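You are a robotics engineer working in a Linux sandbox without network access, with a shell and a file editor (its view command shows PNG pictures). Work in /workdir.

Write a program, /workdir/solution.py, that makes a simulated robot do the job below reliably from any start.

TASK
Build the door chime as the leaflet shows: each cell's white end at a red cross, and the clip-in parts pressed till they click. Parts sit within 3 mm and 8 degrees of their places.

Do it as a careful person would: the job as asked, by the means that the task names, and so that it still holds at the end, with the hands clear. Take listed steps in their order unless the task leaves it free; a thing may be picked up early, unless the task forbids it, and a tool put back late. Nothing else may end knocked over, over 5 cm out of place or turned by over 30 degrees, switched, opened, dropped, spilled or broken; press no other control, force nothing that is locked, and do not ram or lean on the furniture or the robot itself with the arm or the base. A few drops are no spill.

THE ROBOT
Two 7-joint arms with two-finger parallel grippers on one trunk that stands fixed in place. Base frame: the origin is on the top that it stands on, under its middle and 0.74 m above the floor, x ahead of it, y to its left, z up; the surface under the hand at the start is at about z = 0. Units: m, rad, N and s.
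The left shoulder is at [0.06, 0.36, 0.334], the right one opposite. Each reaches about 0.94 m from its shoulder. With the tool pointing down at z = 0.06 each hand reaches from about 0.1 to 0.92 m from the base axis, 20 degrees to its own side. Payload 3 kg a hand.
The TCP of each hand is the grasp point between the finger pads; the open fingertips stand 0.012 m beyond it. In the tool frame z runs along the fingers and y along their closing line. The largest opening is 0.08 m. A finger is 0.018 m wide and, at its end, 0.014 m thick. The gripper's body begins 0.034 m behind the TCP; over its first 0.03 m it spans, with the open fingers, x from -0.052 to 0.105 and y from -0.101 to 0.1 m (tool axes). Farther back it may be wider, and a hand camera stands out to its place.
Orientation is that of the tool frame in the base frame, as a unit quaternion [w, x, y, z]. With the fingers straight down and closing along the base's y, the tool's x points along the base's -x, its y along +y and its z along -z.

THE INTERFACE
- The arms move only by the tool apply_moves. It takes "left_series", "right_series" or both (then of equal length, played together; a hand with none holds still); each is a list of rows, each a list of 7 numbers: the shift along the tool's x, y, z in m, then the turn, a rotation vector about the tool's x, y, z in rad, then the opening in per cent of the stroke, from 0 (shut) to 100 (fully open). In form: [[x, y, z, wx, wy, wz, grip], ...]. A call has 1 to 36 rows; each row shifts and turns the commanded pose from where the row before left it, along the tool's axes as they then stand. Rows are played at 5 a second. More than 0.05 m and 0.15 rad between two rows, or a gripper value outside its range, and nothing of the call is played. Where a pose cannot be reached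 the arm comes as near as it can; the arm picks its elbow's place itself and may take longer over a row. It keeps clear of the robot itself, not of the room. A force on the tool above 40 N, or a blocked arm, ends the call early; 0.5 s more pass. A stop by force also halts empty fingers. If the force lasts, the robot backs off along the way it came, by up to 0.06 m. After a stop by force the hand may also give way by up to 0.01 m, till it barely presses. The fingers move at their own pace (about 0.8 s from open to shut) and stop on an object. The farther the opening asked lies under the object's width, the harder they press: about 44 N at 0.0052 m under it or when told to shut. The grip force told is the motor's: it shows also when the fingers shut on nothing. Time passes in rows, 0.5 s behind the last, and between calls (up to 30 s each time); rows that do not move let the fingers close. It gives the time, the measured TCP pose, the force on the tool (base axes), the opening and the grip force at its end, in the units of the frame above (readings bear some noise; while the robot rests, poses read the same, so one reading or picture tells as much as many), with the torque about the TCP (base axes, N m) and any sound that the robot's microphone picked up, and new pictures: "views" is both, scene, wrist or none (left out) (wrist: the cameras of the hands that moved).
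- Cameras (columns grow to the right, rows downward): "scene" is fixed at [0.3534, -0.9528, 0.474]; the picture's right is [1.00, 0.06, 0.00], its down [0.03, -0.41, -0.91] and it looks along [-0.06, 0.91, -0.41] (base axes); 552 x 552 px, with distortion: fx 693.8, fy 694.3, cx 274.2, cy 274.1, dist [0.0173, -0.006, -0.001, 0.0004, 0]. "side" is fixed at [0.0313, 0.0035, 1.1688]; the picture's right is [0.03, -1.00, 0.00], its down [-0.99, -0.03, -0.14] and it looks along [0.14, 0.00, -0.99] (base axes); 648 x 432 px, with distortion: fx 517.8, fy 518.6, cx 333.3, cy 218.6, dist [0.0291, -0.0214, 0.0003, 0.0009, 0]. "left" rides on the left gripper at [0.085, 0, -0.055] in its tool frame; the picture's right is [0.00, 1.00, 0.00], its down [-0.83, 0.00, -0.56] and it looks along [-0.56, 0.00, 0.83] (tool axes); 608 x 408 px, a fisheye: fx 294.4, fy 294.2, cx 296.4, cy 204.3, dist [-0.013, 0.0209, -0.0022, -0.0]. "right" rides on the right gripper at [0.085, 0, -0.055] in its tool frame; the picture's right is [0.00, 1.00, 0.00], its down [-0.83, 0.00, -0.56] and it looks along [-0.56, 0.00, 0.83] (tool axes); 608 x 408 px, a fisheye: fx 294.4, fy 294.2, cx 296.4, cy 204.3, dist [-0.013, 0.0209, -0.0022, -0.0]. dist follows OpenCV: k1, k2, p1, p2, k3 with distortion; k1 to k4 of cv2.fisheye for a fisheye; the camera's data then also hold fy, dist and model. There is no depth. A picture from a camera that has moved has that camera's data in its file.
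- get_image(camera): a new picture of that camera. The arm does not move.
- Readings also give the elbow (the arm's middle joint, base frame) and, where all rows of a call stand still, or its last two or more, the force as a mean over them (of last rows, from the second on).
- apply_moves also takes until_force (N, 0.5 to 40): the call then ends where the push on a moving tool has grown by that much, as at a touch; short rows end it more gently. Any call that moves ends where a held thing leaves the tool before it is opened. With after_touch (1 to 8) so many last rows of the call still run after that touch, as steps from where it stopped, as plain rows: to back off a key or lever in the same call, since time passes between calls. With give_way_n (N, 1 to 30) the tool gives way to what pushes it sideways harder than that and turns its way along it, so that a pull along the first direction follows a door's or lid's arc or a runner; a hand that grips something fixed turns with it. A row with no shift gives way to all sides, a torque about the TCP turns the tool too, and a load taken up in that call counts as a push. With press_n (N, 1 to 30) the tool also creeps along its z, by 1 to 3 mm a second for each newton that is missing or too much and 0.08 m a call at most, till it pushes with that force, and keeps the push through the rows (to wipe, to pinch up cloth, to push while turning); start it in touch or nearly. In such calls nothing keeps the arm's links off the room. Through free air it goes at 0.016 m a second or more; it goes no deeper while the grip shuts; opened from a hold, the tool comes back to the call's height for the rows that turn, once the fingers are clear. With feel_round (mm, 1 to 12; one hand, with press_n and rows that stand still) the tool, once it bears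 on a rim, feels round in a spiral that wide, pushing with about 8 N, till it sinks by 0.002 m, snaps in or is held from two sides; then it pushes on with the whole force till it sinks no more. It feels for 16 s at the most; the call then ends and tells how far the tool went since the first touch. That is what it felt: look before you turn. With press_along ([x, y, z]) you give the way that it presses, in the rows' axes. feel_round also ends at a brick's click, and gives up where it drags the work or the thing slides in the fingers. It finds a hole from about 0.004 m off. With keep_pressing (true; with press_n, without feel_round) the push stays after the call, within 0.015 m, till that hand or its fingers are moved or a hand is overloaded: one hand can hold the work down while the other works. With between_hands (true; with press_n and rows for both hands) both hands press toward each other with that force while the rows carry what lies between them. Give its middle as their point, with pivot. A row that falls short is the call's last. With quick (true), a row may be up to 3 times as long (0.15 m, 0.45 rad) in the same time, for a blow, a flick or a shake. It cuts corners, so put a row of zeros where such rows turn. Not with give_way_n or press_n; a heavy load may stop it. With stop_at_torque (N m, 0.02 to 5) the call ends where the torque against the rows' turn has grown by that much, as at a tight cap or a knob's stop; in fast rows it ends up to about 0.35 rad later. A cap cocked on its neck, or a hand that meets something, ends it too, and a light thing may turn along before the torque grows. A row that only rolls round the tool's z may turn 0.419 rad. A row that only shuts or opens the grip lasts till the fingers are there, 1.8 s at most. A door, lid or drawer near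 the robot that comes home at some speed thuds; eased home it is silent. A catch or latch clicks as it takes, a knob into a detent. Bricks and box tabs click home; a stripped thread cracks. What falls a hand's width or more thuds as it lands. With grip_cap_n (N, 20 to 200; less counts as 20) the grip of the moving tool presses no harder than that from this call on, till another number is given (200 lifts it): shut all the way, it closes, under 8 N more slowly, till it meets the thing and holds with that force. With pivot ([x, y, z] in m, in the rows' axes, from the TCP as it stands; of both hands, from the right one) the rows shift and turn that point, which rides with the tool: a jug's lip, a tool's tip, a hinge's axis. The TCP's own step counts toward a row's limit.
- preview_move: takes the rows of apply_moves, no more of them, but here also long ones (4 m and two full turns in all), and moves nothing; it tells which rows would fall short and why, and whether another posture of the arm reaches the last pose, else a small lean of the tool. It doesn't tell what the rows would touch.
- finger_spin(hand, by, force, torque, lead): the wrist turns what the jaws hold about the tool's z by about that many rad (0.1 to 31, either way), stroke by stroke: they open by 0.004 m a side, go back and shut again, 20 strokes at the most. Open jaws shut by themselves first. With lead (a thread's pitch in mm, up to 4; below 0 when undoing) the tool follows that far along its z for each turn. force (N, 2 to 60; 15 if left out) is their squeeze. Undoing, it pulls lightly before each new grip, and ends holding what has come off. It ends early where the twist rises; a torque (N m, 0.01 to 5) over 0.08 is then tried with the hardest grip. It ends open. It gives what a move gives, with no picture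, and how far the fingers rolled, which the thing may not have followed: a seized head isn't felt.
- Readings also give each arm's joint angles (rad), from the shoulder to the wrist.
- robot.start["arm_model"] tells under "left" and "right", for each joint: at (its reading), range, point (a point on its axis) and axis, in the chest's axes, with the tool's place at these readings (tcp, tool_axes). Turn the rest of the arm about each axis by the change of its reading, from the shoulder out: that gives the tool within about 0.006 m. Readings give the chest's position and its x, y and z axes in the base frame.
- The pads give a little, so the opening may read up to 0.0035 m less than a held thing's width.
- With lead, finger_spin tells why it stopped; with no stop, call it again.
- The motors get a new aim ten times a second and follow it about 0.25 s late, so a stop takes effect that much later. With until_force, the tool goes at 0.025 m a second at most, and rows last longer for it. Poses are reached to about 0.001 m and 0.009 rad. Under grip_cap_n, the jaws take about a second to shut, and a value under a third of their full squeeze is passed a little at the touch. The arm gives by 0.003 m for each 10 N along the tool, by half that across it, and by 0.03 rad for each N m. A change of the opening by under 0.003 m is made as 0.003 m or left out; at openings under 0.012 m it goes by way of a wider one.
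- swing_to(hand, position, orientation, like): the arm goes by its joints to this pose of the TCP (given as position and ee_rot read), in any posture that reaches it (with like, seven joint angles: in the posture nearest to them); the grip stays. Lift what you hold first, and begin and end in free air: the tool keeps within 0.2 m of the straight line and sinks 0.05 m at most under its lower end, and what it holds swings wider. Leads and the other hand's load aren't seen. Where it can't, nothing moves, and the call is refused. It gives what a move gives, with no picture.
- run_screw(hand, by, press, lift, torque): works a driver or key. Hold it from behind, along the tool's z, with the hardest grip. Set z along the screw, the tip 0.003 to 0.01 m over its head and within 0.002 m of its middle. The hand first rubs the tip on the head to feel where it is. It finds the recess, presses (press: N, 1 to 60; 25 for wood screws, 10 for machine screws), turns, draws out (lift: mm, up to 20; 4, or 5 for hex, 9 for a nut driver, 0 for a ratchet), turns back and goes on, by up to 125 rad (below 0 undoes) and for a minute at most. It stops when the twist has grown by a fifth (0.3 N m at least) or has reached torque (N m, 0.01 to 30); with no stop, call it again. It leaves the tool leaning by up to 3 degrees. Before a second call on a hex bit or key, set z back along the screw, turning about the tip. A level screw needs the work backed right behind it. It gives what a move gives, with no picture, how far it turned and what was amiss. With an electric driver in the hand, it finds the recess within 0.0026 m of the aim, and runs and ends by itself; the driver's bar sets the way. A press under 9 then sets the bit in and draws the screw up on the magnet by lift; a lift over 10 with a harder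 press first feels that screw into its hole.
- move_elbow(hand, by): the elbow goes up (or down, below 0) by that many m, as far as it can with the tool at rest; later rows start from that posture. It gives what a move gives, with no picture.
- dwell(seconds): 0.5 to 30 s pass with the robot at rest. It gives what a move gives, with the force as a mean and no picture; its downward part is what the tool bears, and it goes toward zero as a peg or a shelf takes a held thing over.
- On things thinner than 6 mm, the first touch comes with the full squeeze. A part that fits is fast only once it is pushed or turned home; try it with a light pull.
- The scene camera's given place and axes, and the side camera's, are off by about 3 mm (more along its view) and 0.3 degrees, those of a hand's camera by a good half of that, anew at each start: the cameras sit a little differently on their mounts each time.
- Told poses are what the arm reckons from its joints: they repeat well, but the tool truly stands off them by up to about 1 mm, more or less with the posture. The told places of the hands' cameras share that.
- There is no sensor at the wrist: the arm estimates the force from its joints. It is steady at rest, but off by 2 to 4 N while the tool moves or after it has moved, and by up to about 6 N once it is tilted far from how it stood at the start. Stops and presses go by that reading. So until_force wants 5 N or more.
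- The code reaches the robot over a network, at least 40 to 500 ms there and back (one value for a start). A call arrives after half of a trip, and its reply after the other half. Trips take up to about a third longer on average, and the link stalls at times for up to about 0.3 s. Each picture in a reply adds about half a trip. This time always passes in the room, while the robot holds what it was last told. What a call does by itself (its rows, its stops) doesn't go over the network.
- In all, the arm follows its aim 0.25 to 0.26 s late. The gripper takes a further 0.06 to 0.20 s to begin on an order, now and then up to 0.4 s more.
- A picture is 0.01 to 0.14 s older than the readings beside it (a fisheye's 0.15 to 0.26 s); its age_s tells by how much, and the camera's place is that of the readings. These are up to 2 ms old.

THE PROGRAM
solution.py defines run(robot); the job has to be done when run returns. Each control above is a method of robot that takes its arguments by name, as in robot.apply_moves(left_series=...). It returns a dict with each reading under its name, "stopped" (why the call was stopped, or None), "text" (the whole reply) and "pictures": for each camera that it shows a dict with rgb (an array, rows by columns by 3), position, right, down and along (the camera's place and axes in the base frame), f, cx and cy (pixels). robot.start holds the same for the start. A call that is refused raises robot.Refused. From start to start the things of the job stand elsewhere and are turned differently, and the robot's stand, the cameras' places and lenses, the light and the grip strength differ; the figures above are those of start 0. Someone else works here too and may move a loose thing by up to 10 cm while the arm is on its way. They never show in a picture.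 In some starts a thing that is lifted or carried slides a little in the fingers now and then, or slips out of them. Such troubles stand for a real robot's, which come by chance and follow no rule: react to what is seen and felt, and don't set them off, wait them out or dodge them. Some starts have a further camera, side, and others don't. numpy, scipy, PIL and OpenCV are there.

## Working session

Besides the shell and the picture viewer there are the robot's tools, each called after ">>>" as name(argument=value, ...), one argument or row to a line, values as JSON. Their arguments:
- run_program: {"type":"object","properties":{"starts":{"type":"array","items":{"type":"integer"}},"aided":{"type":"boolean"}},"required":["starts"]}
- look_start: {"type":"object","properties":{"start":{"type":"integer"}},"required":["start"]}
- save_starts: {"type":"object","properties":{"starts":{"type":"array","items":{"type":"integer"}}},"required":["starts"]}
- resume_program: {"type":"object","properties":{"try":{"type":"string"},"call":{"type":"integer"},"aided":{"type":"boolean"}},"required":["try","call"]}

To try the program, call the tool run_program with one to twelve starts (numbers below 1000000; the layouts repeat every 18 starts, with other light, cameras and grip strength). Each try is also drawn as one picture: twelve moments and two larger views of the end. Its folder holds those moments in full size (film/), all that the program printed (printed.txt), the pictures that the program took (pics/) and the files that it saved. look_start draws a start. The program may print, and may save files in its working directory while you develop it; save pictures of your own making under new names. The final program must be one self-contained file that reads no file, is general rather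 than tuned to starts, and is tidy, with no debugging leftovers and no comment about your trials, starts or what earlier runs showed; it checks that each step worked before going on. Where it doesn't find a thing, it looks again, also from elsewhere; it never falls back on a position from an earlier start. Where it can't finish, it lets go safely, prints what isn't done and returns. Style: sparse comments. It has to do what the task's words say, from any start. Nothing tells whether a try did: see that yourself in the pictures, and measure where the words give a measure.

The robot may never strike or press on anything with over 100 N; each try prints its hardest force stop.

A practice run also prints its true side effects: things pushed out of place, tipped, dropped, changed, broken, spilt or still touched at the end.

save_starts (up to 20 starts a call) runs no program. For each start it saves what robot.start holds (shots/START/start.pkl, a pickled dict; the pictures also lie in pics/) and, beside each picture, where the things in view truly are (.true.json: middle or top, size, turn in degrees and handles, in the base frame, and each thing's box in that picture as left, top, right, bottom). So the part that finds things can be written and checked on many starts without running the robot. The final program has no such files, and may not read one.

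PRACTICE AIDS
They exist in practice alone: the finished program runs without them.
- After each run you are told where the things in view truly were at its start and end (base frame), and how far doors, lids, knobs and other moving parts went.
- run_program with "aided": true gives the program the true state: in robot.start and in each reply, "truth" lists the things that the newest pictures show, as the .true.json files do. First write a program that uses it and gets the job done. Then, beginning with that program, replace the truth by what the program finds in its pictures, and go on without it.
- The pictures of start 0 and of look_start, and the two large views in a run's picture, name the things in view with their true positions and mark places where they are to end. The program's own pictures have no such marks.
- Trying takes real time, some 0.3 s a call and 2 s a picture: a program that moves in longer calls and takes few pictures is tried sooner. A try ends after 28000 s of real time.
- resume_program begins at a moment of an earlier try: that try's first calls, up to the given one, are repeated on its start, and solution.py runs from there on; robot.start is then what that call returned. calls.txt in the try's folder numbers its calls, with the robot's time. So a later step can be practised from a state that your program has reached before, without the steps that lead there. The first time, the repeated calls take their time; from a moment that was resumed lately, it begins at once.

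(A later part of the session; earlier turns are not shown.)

View /workdir/v/a.png

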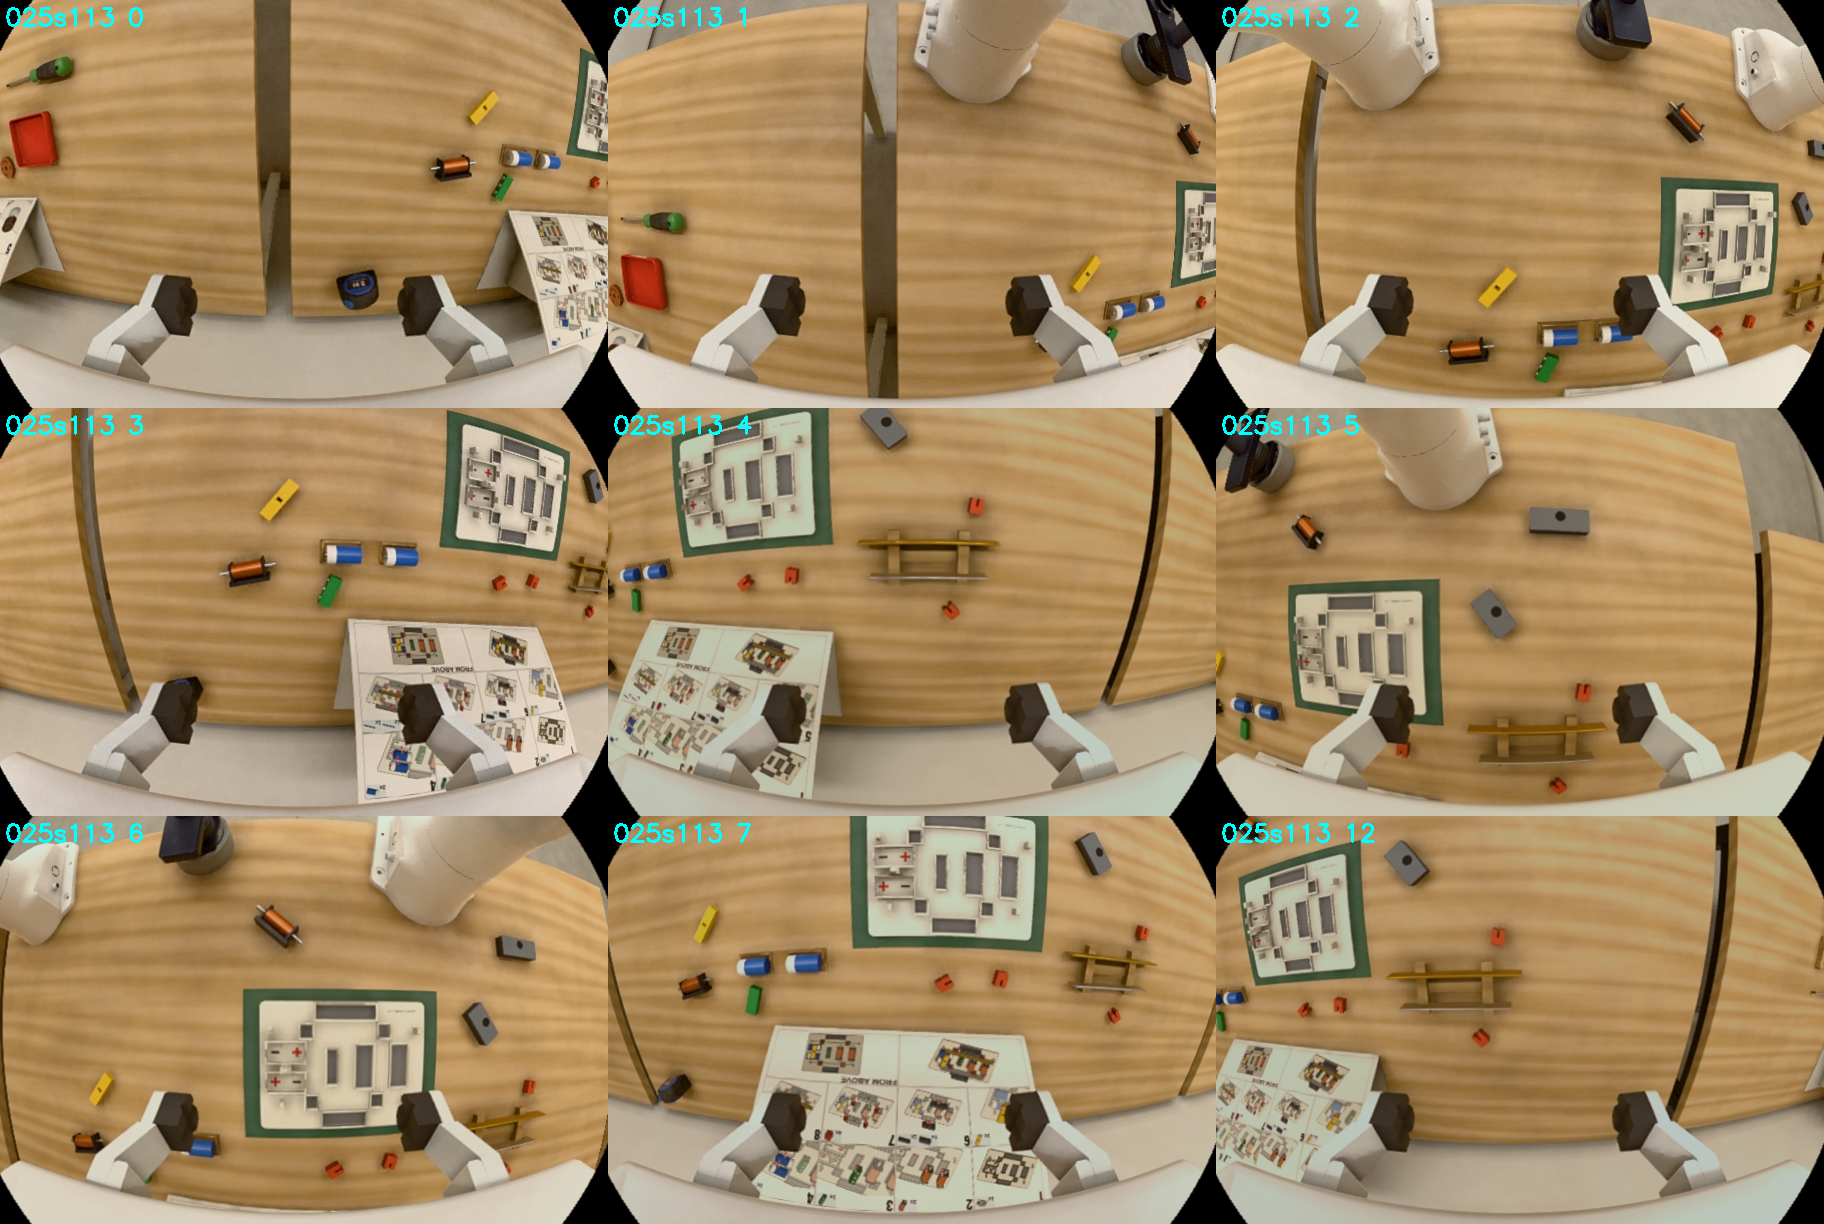

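```bash
cd /workdir; export OMP_NUM_THREADS=1; cat > sv.py <<'EOF'
from dev import *
import sys
def diag(views):
    chart = table_chart()
    def border(mat):
        return sum(chart.over(mat, about(140), about(6, 99 * side)) + chart.over(mat, about(10, 131 * side), about(105)) for side in (1, -1))
    green = averaged(*gather(views, [view.paints == MAT for view in views], chart.points))
    score, pose = chart.search([green], border, np.arange(0, 180, 3))
    vs = sorted(views, key=lambda view: np.linalg.norm(view.pose[:3, 3] - pose[:3, 3]))[:4]
    fits = [fit(vs, PLATE, pose @ frame(PLATE_TOP * EZ, yawed(turn)), [], ON_TABLE, (8, 4, 2)) for turn in (0, np.pi)]
    wood, _ = bare(views, chart.points)
    pale = averaged(*gather(views, [view.paints == WHITE for view in views], chart.points))
    def foot(wood, pale):
        sides = sum(chart.over(wood, about(9, 219 * side), (1, 30)) - chart.over(wood, about(9, 201 * side), (1, 30)) for side in (1, -1))
        return chart.over(pale - wood, about(209), (1, 15)) + chart.over(wood, about(209), (-15, -1)) + sides / 4
    s2, p2 = chart.search([wood, pale], foot, np.arange(-120, -60))
    return score,pose[:2,3],[round(q,2) for _,q in fits],s2,p2[:2,3],green,wood,pale
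if __name__=='__main__':
  for d in sys.argv[1:]:
    try: views=[loadv(f'{d}/v{i:03d}.pkl') for i in range(8)]
    except Exception as e: print(d,e); continue
    r=diag(views); print(d,'mat %.2f'%r[0],r[1],r[2],'leaf %.2f'%r[3],r[4],flush=True)
    if len(sys.argv)==2: save('v/a.png',np.hstack([np.dstack([x*255.]*3) for x in r[5:]])[200:700])
EOF
python sv.py runs/025_start113; python sv.py runs/025_start1{02,03,04,05,06,07,08,09,10,11,12} runs/022_*; sed -n 1,40p src/b_models.py
```

```text
runs/025_start113 mat 1.17 [0.35 0.22] [0.32, 0.63] leaf 2.38 [0.59 0.14]
runs/025_start102 mat 3.13 [ 0.35 -0.08] [0.44, 0.86] leaf 2.41 [ 0.6  -0.07]
runs/025_start103 mat 2.93 [ 0.35 -0.08] [0.33, 0.78] leaf 2.40 [ 0.57 -0.11]
runs/025_start104 mat 2.87 [0.35 0.02] [0.45, 0.75] leaf 2.34 [0.61 0.05]
runs/025_start105 mat 2.95 [0.34 0.02] [0.41, 0.63] leaf 2.38 [ 0.59 -0.02]
runs/025_start106 mat 3.05 [ 0.29 -0.03] [0.42, 0.85] leaf 2.38 [ 0.55 -0.06]
runs/025_start107 mat 3.09 [ 0.35 -0.03] [0.37, 0.72] leaf 2.37 [ 0.61 -0.01]
runs/025_start108 mat 3.21 [0.24 0.02] [0.49, 0.92] leaf 2.32 [0.5  0.02]
runs/025_start109 mat 3.02 [0.35 0.22] [0.44, 0.9] leaf 2.36 [0.59 0.17]
runs/025_start110 mat 2.90 [ 0.3  -0.13] [0.35, 0.76] leaf 2.38 [ 0.56 -0.14]
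runs/025_start111 mat 2.64 [0.35 0.02] [0.39, 0.79] leaf 2.39 [0.6  0.05]
runs/025_start112 mat 3.05 [0.35 0.02] [0.44, 0.9] leaf 2.32 [ 0.59 -0.04]
runs/022_start54 mat 3.15 [0.25 0.02] [0.45, 0.9] leaf 2.33 [0.5  0.02]
runs/022_start55 mat 2.92 [0.35 0.22] [0.37, 0.75] leaf 2.32 [0.58 0.17]
runs/022_start56 mat 3.03 [ 0.3  -0.13] [0.35, 0.65] leaf 2.38 [ 0.56 -0.14]
runs/022_start57 mat 2.78 [0.35 0.02] [0.32, 0.56] leaf 2.41 [0.6  0.05]
runs/022_start59 mat 3.22 [0.35 0.22] [0.44, 0.92] leaf 2.39 [0.59 0.14]
runs/022_start61 mat 3.03 [ 0.35 -0.08] [0.43, 0.89] leaf 2.40 [ 0.58 -0.12]
runs/022_start62 mat 3.24 [ 0.3  -0.13] [0.44, 0.89] leaf 2.39 [ 0.54 -0.13]
runs/022_start65 mat 2.76 [ 0.34 -0.13] [0.36, 0.6] leaf 2.26 [ 0.59 -0.09]
runs/022_start66 mat 2.73 [ 0.35 -0.08] [0.42, 0.72] leaf 2.30 [ 0.59 -0.07]
runs/022_start68 mat 2.87 [0.34 0.02] [0.37, 0.82] leaf 2.32 [0.6  0.05]
runs/022_start70 mat 3.32 [ 0.29 -0.03] [0.42, 0.78] leaf 2.38 [ 0.55 -0.06]
runs/022_start71 mat 2.94 [ 0.35 -0.03] [0.39, 0.64] leaf 2.29 [ 0.61 -0.01]


# ---------------------------------------------------------------- the kit and the hand (sizes in mm)

# Each paint as seen on a top face and on a side face, with the picture balanced on the table's wood.
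COLOURS = {
    "unknown": ((128, 128, 128), (128, 128, 128)), "wood": ((170, 130, 80), (95, 68, 34)),
    "mat": ((45, 85, 65), (28, 50, 35)), "white": ((225, 215, 192), (135, 116, 90)),
    "grey": ((86, 88, 90), (42, 32, 25)), "black": ((34, 31, 32), (27, 18, 7)),
    "red": ((188, 58, 24), (102, 26, 3)), "green": ((37, 123, 54), (21, 62, 11)),
    "yellow": ((218, 167, 18), (146, 104, 3)), "blue": ((27, 83, 163), (24, 45, 82)),
    "copper": ((185, 84, 17), (118, 48, 3)), "brass": ((200, 150, 25), (120, 75, 12)),
    "steel": ((175, 165, 160), (108, 78, 34)),
}
PAINTS = list(COLOURS)
UNKNOWN, WOOD, MAT, WHITE, GREY = range(5)
SHADES = np.array(list(COLOURS.values()), float)
CAMERA = frame((0.085, 0, -0.055), rot(-34.3 * DEG * EY) @ rot(90 * DEG * EZ))
FINGERTIP = 12.3 * MM
PLATE_TOP = 7 * MM
RACK_FLOOR, TRAY_FLOOR = 6 * MM, 4 * MM


def pocket(u, v, half_u, half_v, rim=6.0, lined=True):
    prisms = []
    for side in (1, -1):
        profile = [(0, 0), (2.6, 0), (2.6, rim), (1.5, rim), (0, rim - 1.5)]
        prisms.append(Prism([(v + side * (half_v + out), z) for out, z in profile], 0, about(half_u + 2.6, u), "white"))
        prisms.append(Prism([(z, u + side * (half_u + out)) for out, z in profile], 1, about(half_v + 2.6, v), "white"))
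    return prisms + lined * [block(about(half_u, u), about(half_v, v), (0, rim - 1.5), "grey", solid=False)]


def plate_shape():
    arc = [(112 + 8 * np.cos(angle), 84 + 8 * np.sin(angle)) for angle in np.radians([0, 30, 60, 90])]
    half = arc + [(-x, y) for x, y in arc[::-1]]
    prisms = [Prism(half + [(-x, -y) for x, y in half], 2, (-3, 0), "white"),
              block(about(142), about(107), (-7, -5), "mat", traced=False, solid=False),
              block(about(7, 83), about(4.6), (0, 27), "white"), block(about(4, 83), about(2.5), (27, 36), "white")]
    for u, v, half_u, half_v in [(-79, 0, 12, 30), (-27, 0, 12, 30), (19, 0, 7, 24), (0, 77, 31, 10), (0, -77, 42, 10)]:
        prisms += pocket(u, v, half_u + 0.3, half_v + 0.3)
```

```bash
cd /workdir; export OMP_NUM_THREADS=1; cat > mc.py <<'EOF'
from dev import *
import sys,glob
def cols(d,plate=None):
    views=[loadv(f'{d}/v{i:03d}.pkl') for i in range(8)]
    if plate is None:
        plate=loadv(sorted(glob.glob(d+'/v*.pkl'))[15]).d['plate']
    if plate is None:
        plate=frame((0.345,0.22,PLATE_TOP),yawed(-90*DEG)); plate=fit(views,PLATE,plate,[],ON_TABLE,(8,4,2))[0]
    out=[]
    for grp in (views[:4],views[4:]):
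        acc={MAT:[],WHITE:[],WOOD:[]};pp={MAT:[],WHITE:[],WOOD:[]}
        for v in grp:
            e=v.expected([(PLATE,plate)])
            for p in acc:
                m=cv2.erode((e==p).astype(np.uint8),np.ones((5,5),np.uint8))>0
                acc[p].append(v.image[m]); pp[p].append(v.paints[m])
        s=''
        for p in (MAT,WHITE):
            a=np.concatenate(acc[p]); q=np.concatenate(pp[p])
            if len(a): 
                c=np.bincount(q,minlength=len(PAINTS))/len(q); o=np.argsort(-c)[:2]
                s+=' %s %s %s %.2f %s %.2f |'%(PAINTS[p],np.median(a,0).round().astype(int),PAINTS[o[0]],c[o[0]],PAINTS[o[1]],c[o[1]])
        out.append(s)
    return out
for d in sys.argv[1:]:
    for s in cols(d): print(d[5:],s)
EOF
python mc.py runs/025_start1{13,02,03,04,05,06,07,08,09,10,11,12} runs/022_* runs/023_*; cat exp/log.py
```

```text
025_start113  mat [55 75 50] mat 0.57 grey 0.40 | white [201 187 161] white 0.88 steel 0.12 |
025_start113  mat [57 76 50] grey 0.65 mat 0.32 | white [192 185 154] white 0.94 steel 0.06 |
025_start102  mat [45 73 52] mat 0.94 grey 0.04 | white [203 190 161] white 0.90 steel 0.10 |
025_start102  mat [43 72 51] mat 0.92 grey 0.06 | white [202 189 160] white 0.91 steel 0.09 |
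025_start103  mat [49 75 53] mat 0.87 grey 0.08 | white [205 190 160] white 0.92 steel 0.06 |
025_start103  mat [47 72 51] mat 0.86 grey 0.10 | white [202 187 157] white 0.92 steel 0.06 |
025_start104  mat [47 73 50] mat 0.93 grey 0.06 | white [200 187 162] white 0.83 steel 0.16 |
025_start104  mat [45 69 46] mat 0.89 grey 0.09 | white [200 186 161] white 0.89 steel 0.11 |
025_start105  mat [45 75 52] mat 0.90 grey 0.07 | white [205 191 168] white 0.84 steel 0.16 |
025_start105  mat [43 73 50] mat 0.94 grey 0.05 | white [207 193 167] white 0.90 steel 0.10 |
025_start106  mat [44 73 51] mat 0.95 grey 0.05 | white [199 184 155] white 0.91 steel 0.08 |
025_start106  mat [45 73 50] mat 0.94 grey 0.05 | white [200 186 156] white 0.93 steel 0.07 |
025_start107  mat [45 75 52] mat 0.94 grey 0.04 | white [203 190 162] white 0.86 steel 0.13 |
025_start107  mat [45 74 50] mat 0.85 grey 0.08 | white [207 193 165] white 0.88 steel 0.10 |
025_start108  mat [39 68 48] mat 0.95 grey 0.04 | white [193 181 160] white 0.77 steel 0.22 |
025_start108  mat [37 67 46] mat 0.97 grey 0.03 | white [197 185 163] white 0.81 steel 0.18 |
025_start109  mat [43 73 52] mat 0.93 grey 0.06 | white [201 189 164] white 0.84 steel 0.15 |
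025_start109  mat [44 73 52] mat 0.92 grey 0.06 | white [203 190 162] white 0.88 steel 0.12 |
025_start110  mat [47 73 48] mat 0.86 grey 0.09 | white [204 190 160] white 0.93 steel 0.07 |
025_start110  mat [45 71 46] mat 0.88 grey 0.08 | white [206 191 164] white 0.92 steel 0.08 |
025_start111  mat [51 75 47] mat 0.76 grey 0.18 | white [202 188 165] white 0.83 steel 0.17 |
025_start111  mat [45 71 44] mat 0.84 grey 0.09 | white [205 192 170] white 0.87 steel 0.12 |
025_start112  mat [45 74 49] mat 0.95 grey 0.04 | white [207 194 172] white 0.81 steel 0.18 |
025_start112  mat [42 70 45] mat 0.88 grey 0.10 | white [204 192 169] white 0.84 steel 0.15 |
022_start54  mat [45 72 51] mat 0.92 grey 0.06 | white [195 181 151] white 0.89 steel 0.09 |
022_start54  mat [43 70 49] mat 0.87 grey 0.08 | white [196 182 154] white 0.90 steel 0.09 |
022_start55  mat [44 75 53] mat 0.90 grey 0.06 | white [203 190 165] white 0.81 steel 0.15 |
022_start55  mat [37 69 47] mat 0.95 grey 0.03 | white [201 191 167] white 0.80 steel 0.18 |
022_start56  mat [45 74 51] mat 0.96 grey 0.04 | white [202 187 155] white 0.94 steel 0.06 |
022_start56  mat [42 69 47] mat 0.79 white 0.10 | white [190 176 147] white 0.88 steel 0.08 |
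022_start57  mat [50 76 53] mat 0.90 grey 0.09 | white [200 187 160] white 0.87 steel 0.12 |
022_start57  mat [48 74 51] mat 0.90 grey 0.08 | white [212 198 169] white 0.94 steel 0.06 |
022_start59  mat [45 74 53] mat 0.94 grey 0.05 | white [197 183 152] white 0.92 steel 0.07 |
022_start59  mat [43 74 53] mat 0.97 grey 0.02 | white [200 186 155] white 0.91 steel 0.08 |
022_start61  mat [45 74 51] mat 0.97 grey 0.03 | white [202 188 160] white 0.87 steel 0.13 |
022_start61  mat [45 74 51] mat 0.91 grey 0.07 | white [210 195 168] white 0.89 steel 0.11 |
022_start62  mat [40 67 45] mat 0.94 grey 0.05 | white [197 184 156] white 0.87 steel 0.12 |
022_start62  mat [42 69 46] mat 0.94 grey 0.05 | white [199 185 157] white 0.91 steel 0.09 |
022_start65  mat [42 71 45] mat 0.94 grey 0.04 | white [198 186 165] white 0.78 steel 0.22 |
022_start65  mat [43 70 45] mat 0.80 grey 0.10 | white [199 186 165] white 0.78 steel 0.19 |
022_start66  mat [48 73 48] mat 0.87 grey 0.11 | white [199 185 158] white 0.88 steel 0.12 |
022_start66  mat [47 72 47] mat 0.87 grey 0.11 | white [206 191 164] white 0.90 steel 0.10 |
022_start68  mat [48 74 52] mat 0.91 grey 0.07 | white [201 187 158] white 0.89 steel 0.10 |
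022_start68  mat [47 74 51] mat 0.86 grey 0.11 | white [207 193 162] white 0.93 steel 0.07 |
022_start70  mat [42 71 49] mat 0.97 grey 0.02 | white [200 186 158] white 0.87 steel 0.11 |
022_start70  mat [43 71 49] mat 0.95 grey 0.04 | white [199 185 157] white 0.90 steel 0.09 |
022_start71  mat [47 74 52] mat 0.86 grey 0.08 | white [200 185 154] white 0.92 steel 0.08 |
022_start71  mat [48 75 53] mat 0.90 grey 0.09 | white [204 189 158] white 0.94 steel 0.06 |
023_start59  mat [44 74 53] mat 0.94 grey 0.05 | white [198 185 153] white 0.91 steel 0.08 |
023_start59  mat [44 73 53] mat 0.97 grey 0.02 | white [199 185 154] white 0.90 steel 0.09 |
023_start70  mat [42 71 49] mat 0.97 grey 0.02 | white [200 186 158] white 0.88 steel 0.11 |
023_start70  mat [44 71 49] mat 0.94 grey 0.05 | white [199 185 156] white 0.91 steel 0.08 |
023_start72  mat [51 72 46] mat 0.72 grey 0.22 | white [195 181 155] white 0.85 steel 0.14 |
023_start72  mat [47 69 42] mat 0.83 grey 0.16 | white [195 179 152] white 0.91 steel 0.08 |
023_start73  mat [47 74 52] mat 0.94 grey 0.05 | white [197 183 158] white 0.84 steel 0.14 |
023_start73  mat [51 75 52] mat 0.74 grey 0.17 | white [201 186 157] white 0.88 steel 0.11 |
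023_start74  mat [45 71 47] mat 0.91 grey 0.06 | white [199 184 154] white 0.90 steel 0.09 |
023_start74  mat [43 68 44] mat 0.92 grey 0.07 | white [194 182 154] white 0.87 steel 0.13 |
023_start76  mat [48 76 55] mat 0.92 grey 0.06 | white [201 186 154] white 0.92 steel 0.07 |
023_start76  mat [47 75 54] mat 0.94 grey 0.05 | white [209 194 160] white 0.95 steel 0.04 |
023_start78  mat [47 72 48] mat 0.81 grey 0.10 | white [197 184 158] white 0.83 steel 0.15 |
023_start78  mat [44 69 46] mat 0.94 grey 0.05 | white [202 188 162] white 0.90 steel 0.10 |
023_start81  mat [45 73 49] mat 0.89 grey 0.09 | white [202 190 167] white 0.80 steel 0.19 |
023_start81  mat [44 72 48] mat 0.93 grey 0.05 | white [206 193 170] white 0.87 steel 0.13 |
023_start82  mat [46 73 52] mat 0.91 grey 0.06 | white [199 185 153] white 0.93 steel 0.07 |
023_start82  mat [44 70 50] mat 0.86 grey 0.10 | white [198 184 154] white 0.92 steel 0.06 |
023_start85  mat [48 75 52] mat 0.91 grey 0.06 | white [203 189 160] white 0.90 steel 0.09 |
023_start85  mat [46 73 50] mat 0.90 grey 0.07 | white [212 198 170] white 0.91 steel 0.08 |
023_start87  mat [50 75 50] mat 0.86 grey 0.12 | white [202 188 162] white 0.86 steel 0.13 |
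023_start87  mat [48 73 48] mat 0.87 grey 0.11 | white [206 191 163] white 0.92 steel 0.08 |
023_start89  mat [40 72 48] mat 0.97 grey 0.02 | white [204 191 170] white 0.79 steel 0.20 |
023_start89  mat [44 73 49] mat 0.93 grey 0.06 | white [207 195 171] white 0.88 steel 0.11 |


import pickle, time, os
np.set_printoptions(precision=2, suppress=True, linewidth=200)
_log = open('log.txt', 'w', buffering=1); _clock = [0.0]; _count = [0]; _t0 = time.time(); B = [None]
def _show(a):
    if isinstance(a, np.ndarray) and a.shape == (6,): return '[%s mm | %s deg]' % (' '.join('%.1f' % v for v in a[:3] * 1e3), ' '.join('%.1f' % v for v in a[3:] / DEG))
    if isinstance(a, np.ndarray) and a.shape == (3,): return '(%s)' % ' '.join('%.0f' % v for v in a) if np.abs(a).sum() == 1 else '(%s mm)' % ' '.join('%.1f' % v for v in a * 1e3)
    if isinstance(a, (float, np.floating)): return '%.3g' % a
    if isinstance(a, tuple): return '<' + ' '.join(map(_show, a)) + '>'
    return str(a)
def note(*a):
    print('%6.1f' % _clock[0], *map(_show, a), file=_log)
_print = print
def print(*a, **k):
    _print(*a, **k)
    if 'file' not in k: note('PRINT', *a)
_snap = Arm.view
def _view(self, reply):
    view = _snap(self, reply); b = B[0]
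    if not os.environ.get('NOSAVE'):
      with open('v%03d.pkl' % _count[0], 'wb') as f:
        pickle.dump(dict(image=view.image.clip(0, 255).astype(np.uint8), focal=view.focal, centre=view.centre, dist=view.dist, tool=view.tool, tcp=self.pose, angles=self.angles, mount=view.mount, width=self.width, side=self.side,
                         held=self.held and (self.held.kind.name, self.held.in_hand), plate=b.plate, loose=[(p.kind.name, p.pose) for p in b.loose], seated=[(k.name, s) for k, s in b.seated], leaflet=b.leaflet), f)
    note('  [v%03d] %s real %.0f cpu %.0f' % (_count[0], self.side, time.time() - _t0, time.process_time())); _count[0] += 1
    return view
Arm.view = _view
_take = Arm.take
def _taken(self, reply):
    _clock[0] = reply['clock']
    if reply.get('stopped') or reply.get('heard'):
        note('   stop:', reply.get('stopped'), '| heard:', reply.get('heard'), '| F', np.array(reply[self.side + '_ft_force']).round(1).tolist(), 'z %.1f w %.1f' % (reply[self.side + '_position'][2] * 1e3, reply[self.side + '_width'] * 1e3))
    return _take(self, reply)
Arm.take = _taken
_init = Bench.__init__
def _made(self, robot):
    B[0] = self; _init(self, robot)
Bench.__init__ = _made
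def _logged(cls, name):
    inner = getattr(cls, name)
    def outer(self, *a, **k):
        t = time.process_time()
        try:
            result = inner(self, *a, **k)
        except Trouble as trouble:
            note('    !', name, 'raised', trouble); raise
        if time.process_time() - t > 3 and cls is Planner or name in ('swing',): note('    .', name, getattr(self, 'side', ''), 'cpu', time.process_time() - t, result is not False)
        return result
    setattr(cls, name, outer)
for _c, _n in ((Arm, 'swing_clear'), (Arm, 'travel'), (Planner, 'toward'), (Scout, 'look'), (Scout, 'search'), (Builder, 'set_down')): _logged(_c, _n)
_sc = Arm.swing_clear
def _swing_clear(self, room, goals):
    state = dict(side=self.side, angles=self.angles, pose=self.pose, room=room, goals=goals, boxes=self.boxes())
    try:
        return _sc(self, room, goals)
    except Trouble:
        state['room'] = dict(detail=vars(room.detail), bulk=vars(room.bulk), other=room.other); state['boxes'] = [vars(b) for b in state['boxes']]
        pickle.dump(state, open('noway%04d.pkl' % _clock[0], 'wb')); note('    noway goals', len(goals), self.angles.round(2).tolist(), self.pose[:3, 3]); raise
Arm.swing_clear = _swing_clear
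```

```bash
cd /workdir; export OMP_NUM_THREADS=1; ls runs/025_start113/pics | head -5; cat > mc2.py <<'EOF'
from dev import *
import sys,glob
from PIL import Image
def cols(d):
    views=[loadv(f'{d}/v{i:03d}.pkl') for i in range(8)]
    raws=[np.array(Image.open(f).convert('RGB')).astype(np.float32) for f in sorted(glob.glob(d+'/pics/*.png')) if not os.path.basename(f).startswith('000')][:8]
    plate=loadv(sorted(glob.glob(d+'/v*.pkl'))[15]).d['plate']
    if plate is None:
        plate=frame((0.345,0.22,PLATE_TOP),yawed(-90*DEG)); plate=fit(views,PLATE,plate,[],ON_TABLE,(8,4,2))[0]
    for grp in (range(4),range(4,8)):
        acc={MAT:[],WHITE:[],WOOD:[]}
        for i in grp:
            v=views[i]; e=v.expected([(PLATE,plate)])
            for p in acc:
                m=cv2.erode((e==p).astype(np.uint8),np.ones((5,5),np.uint8))>0
                if p==WOOD: m&=v.wood>0.5
                acc[p].append(raws[i][m])
        print(d[5:],' | '.join('%s %s'%(PAINTS[p],np.median(np.concatenate(acc[p]),0).round().astype(int)) for p in acc))
for d in sys.argv[1:]: cols(d)
EOF
python mc2.py runs/025_start1{13,02,03,04,05,06,07,08,09,10,11,12} runs/023_start7{2,3}; cat src/c_wfind.py
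```

```text
000_left.json
000_left.png
000_right.json
000_right.png
000_scene.json
025_start113 mat [47 63 43] | white [172 157 137] | wood [146 110  68]
025_start113 mat [72 90 59] | white [253 220 181] | wood [220 157  93]
025_start102 mat [42 64 50] | white [187 166 153] | wood [162 118  79]
025_start102 mat [44 76 61] | white [204 198 188] | wood [175 140  97]
025_start103 mat [51 82 61] | white [215 205 185] | wood [179 142  94]
025_start103 mat [45 72 59] | white [195 187 180] | wood [165 131  93]
025_start104 mat [45 72 51] | white [192 183 165] | wood [165 129  83]
025_start104 mat [45 68 47] | white [197 182 162] | wood [171 129  82]
025_start105 mat [39 64 44] | white [173 162 143] | wood [149 114  71]
025_start105 mat [40 69 49] | white [188 182 163] | wood [159 126  80]
025_start106 mat [38 74 57] | white [169 183 171] | wood [151 135  93]
025_start106 mat [49 81 59] | white [217 205 183] | wood [184 143  94]
025_start107 mat [44 77 56] | white [199 193 174] | wood [165 132  85]
025_start107 mat [44 74 53] | white [200 191 172] | wood [169 134  86]
025_start108 mat [36 65 47] | white [177 170 157] | wood [162 127  82]
025_start108 mat [32 59 42] | white [170 163 149] | wood [147 115  72]
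025_start109 mat [39 65 50] | white [178 167 154] | wood [155 118  78]
025_start109 mat [42 72 59] | white [190 185 179] | wood [161 129  91]
025_start110 mat [51 78 53] | white [220 201 175] | wood [187 141  89]
025_start110 mat [45 69 47] | white [202 186 165] | wood [172 130  83]
025_start111 mat [52 76 43] | white [197 179 143] | wood [177 131  72]
025_start111 mat [40 60 36] | white [176 161 136] | wood [149 112  65]
025_start112 mat [39 64 42] | white [176 167 148] | wood [146 113  69]
025_start112 mat [37 58 37] | white [168 154 136] | wood [147 110  67]
023_start72 mat [53 74 47] | white [201 183 155] | wood [172 129  76]
023_start72 mat [49 70 41] | white [202 182 150] | wood [181 135  78]
023_start73 mat [45 72 53] | white [184 176 160] | wood [159 126  82]
023_start73 mat [52 80 59] | white [204 197 176] | wood [174 139  91]


# ---------------------------------------------------------------- finding things

ON_TABLE = (8 * MM, 8 * MM, FIXED, FIXED, FIXED, 0.2)
ASKEW = (8 * MM, 8 * MM, 6 * MM, 0.3, 0.3, 0.3)


def blobs(view, kind, paints, expected):
    """How far off, and where, a view has patches of those paints, of the size of such a part, that are not expected there."""
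    accounted = cv2.dilate(np.isin(expected, (UNKNOWN, *paints)).astype(np.uint8), np.ones((5, 5), np.uint8))
    mask = cv2.morphologyEx((np.isin(view.paints, paints) & (accounted == 0)).astype(np.uint8), cv2.MORPH_OPEN, np.ones((3, 3), np.uint8))
    _, _, stats, centres = cv2.connectedComponentsWithStats(mask)
    places = []
    for area, ray in zip(stats[1:, cv2.CC_STAT_AREA], view.rays(centres[1:])):
        distance = (view.pose[2, 3] - 0.015) / max(-ray[2], 1e-3)
        faces = 4 * kind.body.prod() / kind.body
        if distance < 0.65 and max(faces.min() / 4, faces.max() / 25) < area * (distance / view.focal[0]) ** 2 < 2.5 * faces.sum():
            places.append((distance, view.pose[:3, 3] + ray * distance))
    return places


class Patch:
    """A square of a view around a place, against which poses of a part are scored."""
    SIZE = 64

    def __init__(self, view, kind, place, others):
        self.view, self.kind = view, kind
        sight = place - view.pose[:3, 3]
        across = unit(np.cross(sight, view.pose[:3, 1]))
        self.steps = np.array([across, np.cross(unit(sight), across)]) * (2.6 * kind.shape.radius + 0.016) / self.SIZE
        self.rays = unit(sight + (np.indices((self.SIZE, self.SIZE)).reshape(2, -1).T - self.SIZE / 2) @ self.steps)
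        self.behind = view.render(self.rays, others)
        pixels = view.project(view.pose[:3, 3] + self.rays)
        colours = view.sample(pixels)
        self.seen = view.covers(pixels) & (self.behind[1] != UNKNOWN)
        cost = paint_cost(colours, self.behind[1])
        plain = self.seen & (cost < 0.12)
        light = np.median(colours[plain].sum(1) / self.behind[2][plain].sum(1)) if plain.sum() > 200 else 1.0
        self.tones = tone(colours / np.clip(light, 0.6, 1.3))
        self.background = np.minimum(cost, 0.4)

    def gains(self, colour):
        """For each pixel, how much better that colour explains it than what lies behind the part."""
        return self.seen * (self.background - np.minimum(np.linalg.norm(self.tones - tone(colour), axis=-1), 0.45) + 0.1)

    def gain(self, pose):
        """The summed gain of the part in that pose, and the area that it covers (square m)."""
        _, _, colour, met = self.view.render_over(self.rays, self.kind.shape, pose, self.behind)
        return np.array([self.gains(colour)[met].sum(), self.seen[met].sum()]) * np.sum(self.steps[0] ** 2)

    def slide(self, poses):
        """Shifts each pose level to where it explains the most; returns the gains and the shifted poses."""
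        shape, origin, size = self.kind.shape, self.view.pose[:3, 3], self.SIZE
        paints, rises = np.repeat(np.unique(shape.paint), 3), np.tile([0, 0.5, 1], len(np.unique(shape.paint)))
        spectra = np.fft.rfft2(self.gains(shaded(paints, rises)[:, None]).reshape(-1, size, size))
        shifts = (np.indices((size, size)).reshape(2, -1).T + size // 2) % size - size // 2
        found = []
        for pose in poses:
            depth, face = shape.cast(apply(inverse(pose), origin), self.rays @ pose[:3, :3])
            rise = np.round(2 * np.clip(shape.planes[face, :3] @ pose[2, :3], 0, 1)) / 2
            masks = np.isfinite(depth) & (shape.paint[face] == paints[:, None]) & (rise == rises[:, None])
            gains = np.fft.irfft2((spectra * np.fft.rfft2(masks.reshape(-1, size, size)).conj()).sum(0)).ravel()
            best = np.argmax(np.where(np.linalg.norm(shifts, axis=1) < size / 4, gains, -np.inf))
            sight = apply(pose, self.kind.centre) - origin
            moved = sight + shifts[best] @ self.steps
            found.append((gains[best], shifted(pose, moved * sight[2] / moved[2] - sight)))
        return found


class Sighting:
    """A fitted pose of a part. worth: colour evidence; quality: share of edges found; lead: its lead over other poses."""

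    def __init__(self, kind, pose, patches, others, sigma):
        self.kind, self.sigma = kind, sigma
        self.pose, self.quality = fit([patch.view for patch in patches], kind.shape, pose, others, sigma, (5, 3, 2))
        gain, area = sum(patch.gain(self.pose) for patch in patches)
        self.match, self.lead = gain / max(area, 1e-9), 1.0
        self.worth = gain * (1 + self.quality) * (0.9 if sigma is ASKEW else 1)

    def good(self):
        return self.quality > 0.5 and self.match > (0.05 if self.quality > 0.7 else 0.12)


def turn_between(kind, first, second):
    """The least turn between two poses of a part, leaving out what its symmetry hides."""
    if kind is CELL:
        return np.arccos(np.clip(first[:3, 0] @ second[:3, 0], -1, 1))
    if kind in (STRAP, SHORT_BAR, LONG_BAR):
        return np.arccos(np.clip(np.abs(np.sum(first[:3, :3] * second[:3, :3], 0)).min(), 0, 1))
    return min(gap(first @ twin, second)[1] for twin in kind.twins)


def identify(views, kind, place, others, floor=0.0, sigma=ON_TABLE, before=None):
    """Tries every way in which the part can lie where the last view shows that place. A tie goes to how it lay before."""
    def at(height):
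        sight = place - views[-1].pose[:3, 3]
        return place + sight * (floor + height - place[2]) / sight[2]
    patches = [Patch(view, kind, at(0.015), others) for view in views]
    guesses = []
    for up in kind.rests:
        found = patches[-1].slide([kind.resting(up, yaw, at(kind.body @ np.abs(up)), floor) for yaw in np.arange(0, 360, 10) * DEG])
        gains = np.array([gain for gain, _ in found])
        guesses += [found[peak] for peak in np.flatnonzero((gains >= np.roll(gains, 1)) & (gains > np.roll(gains, -1)))]
    guesses.sort(key=lambda guess: -guess[0])
    sightings = []
    for gain, pose in guesses:
        if len(sightings) < 8 and gain > 0.6 * guesses[0][0] and all(turn_between(kind, pose, s.pose) > 0.3 for s in sightings):
            sightings.append(Sighting(kind, pose, patches, others, sigma))
    if not sightings:
        return None
    for sighting in sightings:
        sighting.worth *= 1.03 if before is not None and sighting.pose[2, :3] @ before[2, :3] > 0.9 else 1
    best = max(sightings, key=lambda sighting: sighting.worth)
    rivals = [sighting.worth for sighting in sightings if turn_between(kind, sighting.pose, best.pose) > 0.5]
    best.lead = 1 - max(rivals, default=0) / max(best.worth, 1e-9)
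    return best
```

```bash
cd /workdir; export OMP_NUM_THREADS=1; cat > mc3.py <<'EOF'
from dev import *
import sys,glob
tot={}
for d in sys.argv[1:]:
    fs=sorted(glob.glob(d+'/v*.pkl'))[14::5]; acc=[]
    for f in fs:
        v=loadv(f)
        if v.d['plate'] is None: continue
        e=v.expected(scene_of(v)); m=cv2.erode((e==MAT).astype(np.uint8),np.ones((7,7),np.uint8))>0
        if m.sum()>300: acc.append(np.median(v.image[m],0))
    acc=np.array(acc); print(d[5:],len(acc),np.percentile(acc,10,0).round(),np.median(acc,0).round(),np.percentile(acc,90,0).round())
EOF
python mc3.py runs/025_start1{02,03,04,05,06,07,08,09,10,11,12} runs/023_start7{2,3} runs/022_start{54,55,57,65,66}; cat lb.sh; grep -n "PRINT" runs/025_start106/log.txt | cut -c1-150 | head -30
```

```text
025_start102 20 [26. 53. 33.] [42. 72. 52.] [51. 84. 62.]
025_start103 15 [22. 49. 27.] [30. 57. 35.] [56. 84. 61.]
025_start104 11 [25. 44. 19.] [33. 56. 28.] [39. 69. 44.]
025_start105 12 [19. 49. 24.] [28. 60. 36.] [51. 81. 57.]
025_start106 8 [24. 51. 28.] [34. 66. 44.] [49. 78. 54.]
025_start107 10 [21. 50. 25.] [28. 56. 30.] [51. 81. 57.]
025_start108 10 [22. 52. 28.] [26. 57. 34.] [41. 74. 50.]
025_start109 22 [28. 58. 38.] [40. 72. 52.] [54. 86. 67.]
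025_start110 11 [22. 46. 20.] [41. 67. 42.] [53. 78. 53.]
025_start111 16 [26. 48. 16.] [36. 61. 32.] [56. 80. 52.]
025_start112 13 [19. 43. 15.] [30. 54. 28.] [54. 83. 57.]
023_start72 19 [32. 51. 20.] [50. 73. 47.] [60. 84. 56.]
023_start73 24 [27. 53. 29.] [40. 68. 44.] [51. 80. 55.]
022_start54 10 [28. 56. 33.] [42. 73. 53.] [50. 79. 58.]
022_start55 13 [16. 50. 28.] [33. 65. 42.] [46. 79. 56.]
022_start57 13 [18. 42. 20.] [32. 63. 41.] [55. 82. 56.]
022_start65 11 [22. 49. 17.] [29. 56. 27.] [43. 73. 49.]
022_start66 13 [27. 48. 23.] [37. 68. 42.] [55. 80. 54.]
#!/bin/bash
# lb.sh RUN from to
grep -v "\. swing\|refused\|! travel\|! swing\|truth" runs/$1/log.txt | awk -v a=${2:-0} -v b=${3:-9999} '$1>=a && $1<=b' | sed -e 's/; the commanded[^[]*//' -e 's/stop: stopped in row \([0-9]*\) ([a-z]* hand):/stop r\1/' -e 's/ real [0-9]* cpu [0-9]*//' -e 's/the force on the tool //' | awk '/\[v[0-9]+\]/{v=$2 substr($3,1,1); next}{print $0, v; v=""}' | cut -c1-${W:-150}
41: 167.6 PRINT the right arm stopped: stopped in row 21 (right hand): the held thing left the tool; the commanded pose is now the measured one; tryin
118: 340.6 PRINT the terminal block has slid in the fingers; trying again
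202: 464.6 PRINT the strap is not where it was; trying again
223: 512.5 PRINT the long resonator is not where it was; trying again
233: 550.2 PRINT the long resonator did not come along; trying again
254: 607.4 PRINT the right arm stopped: stopped in row 9 (right hand): the held thing left the tool; the commanded pose is now the measured one; tryin
274: 651.3 PRINT the long resonator met something on its way down; trying again
299: 765.0 PRINT no way to bring the long resonator to its place; trying again
302: 796.9 PRINT no way to bring the long resonator to its place; trying again
305: 802.9 PRINT no way to bring the long resonator to its place; trying again
308: 808.9 PRINT no way to bring the long resonator to its place; trying again
311: 814.8 PRINT no way to bring the long resonator to its place; trying again
314: 820.6 PRINT no way to bring the long resonator to its place; trying again
317: 826.2 PRINT no way to bring the long resonator to its place; trying again
320: 831.6 PRINT no way to bring the long resonator to its place; trying again
323: 837.8 PRINT no way to bring the long resonator to its place; trying again
326: 844.0 PRINT no way to bring the long resonator to its place; trying again
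329: 850.2 PRINT no way to bring the long resonator to its place; trying again
330: 850.2 PRINT Stopped, as no way to bring the long resonator to its place. Not fitted: long resonator, short resonator, bar mount, bar mount, bar m
```

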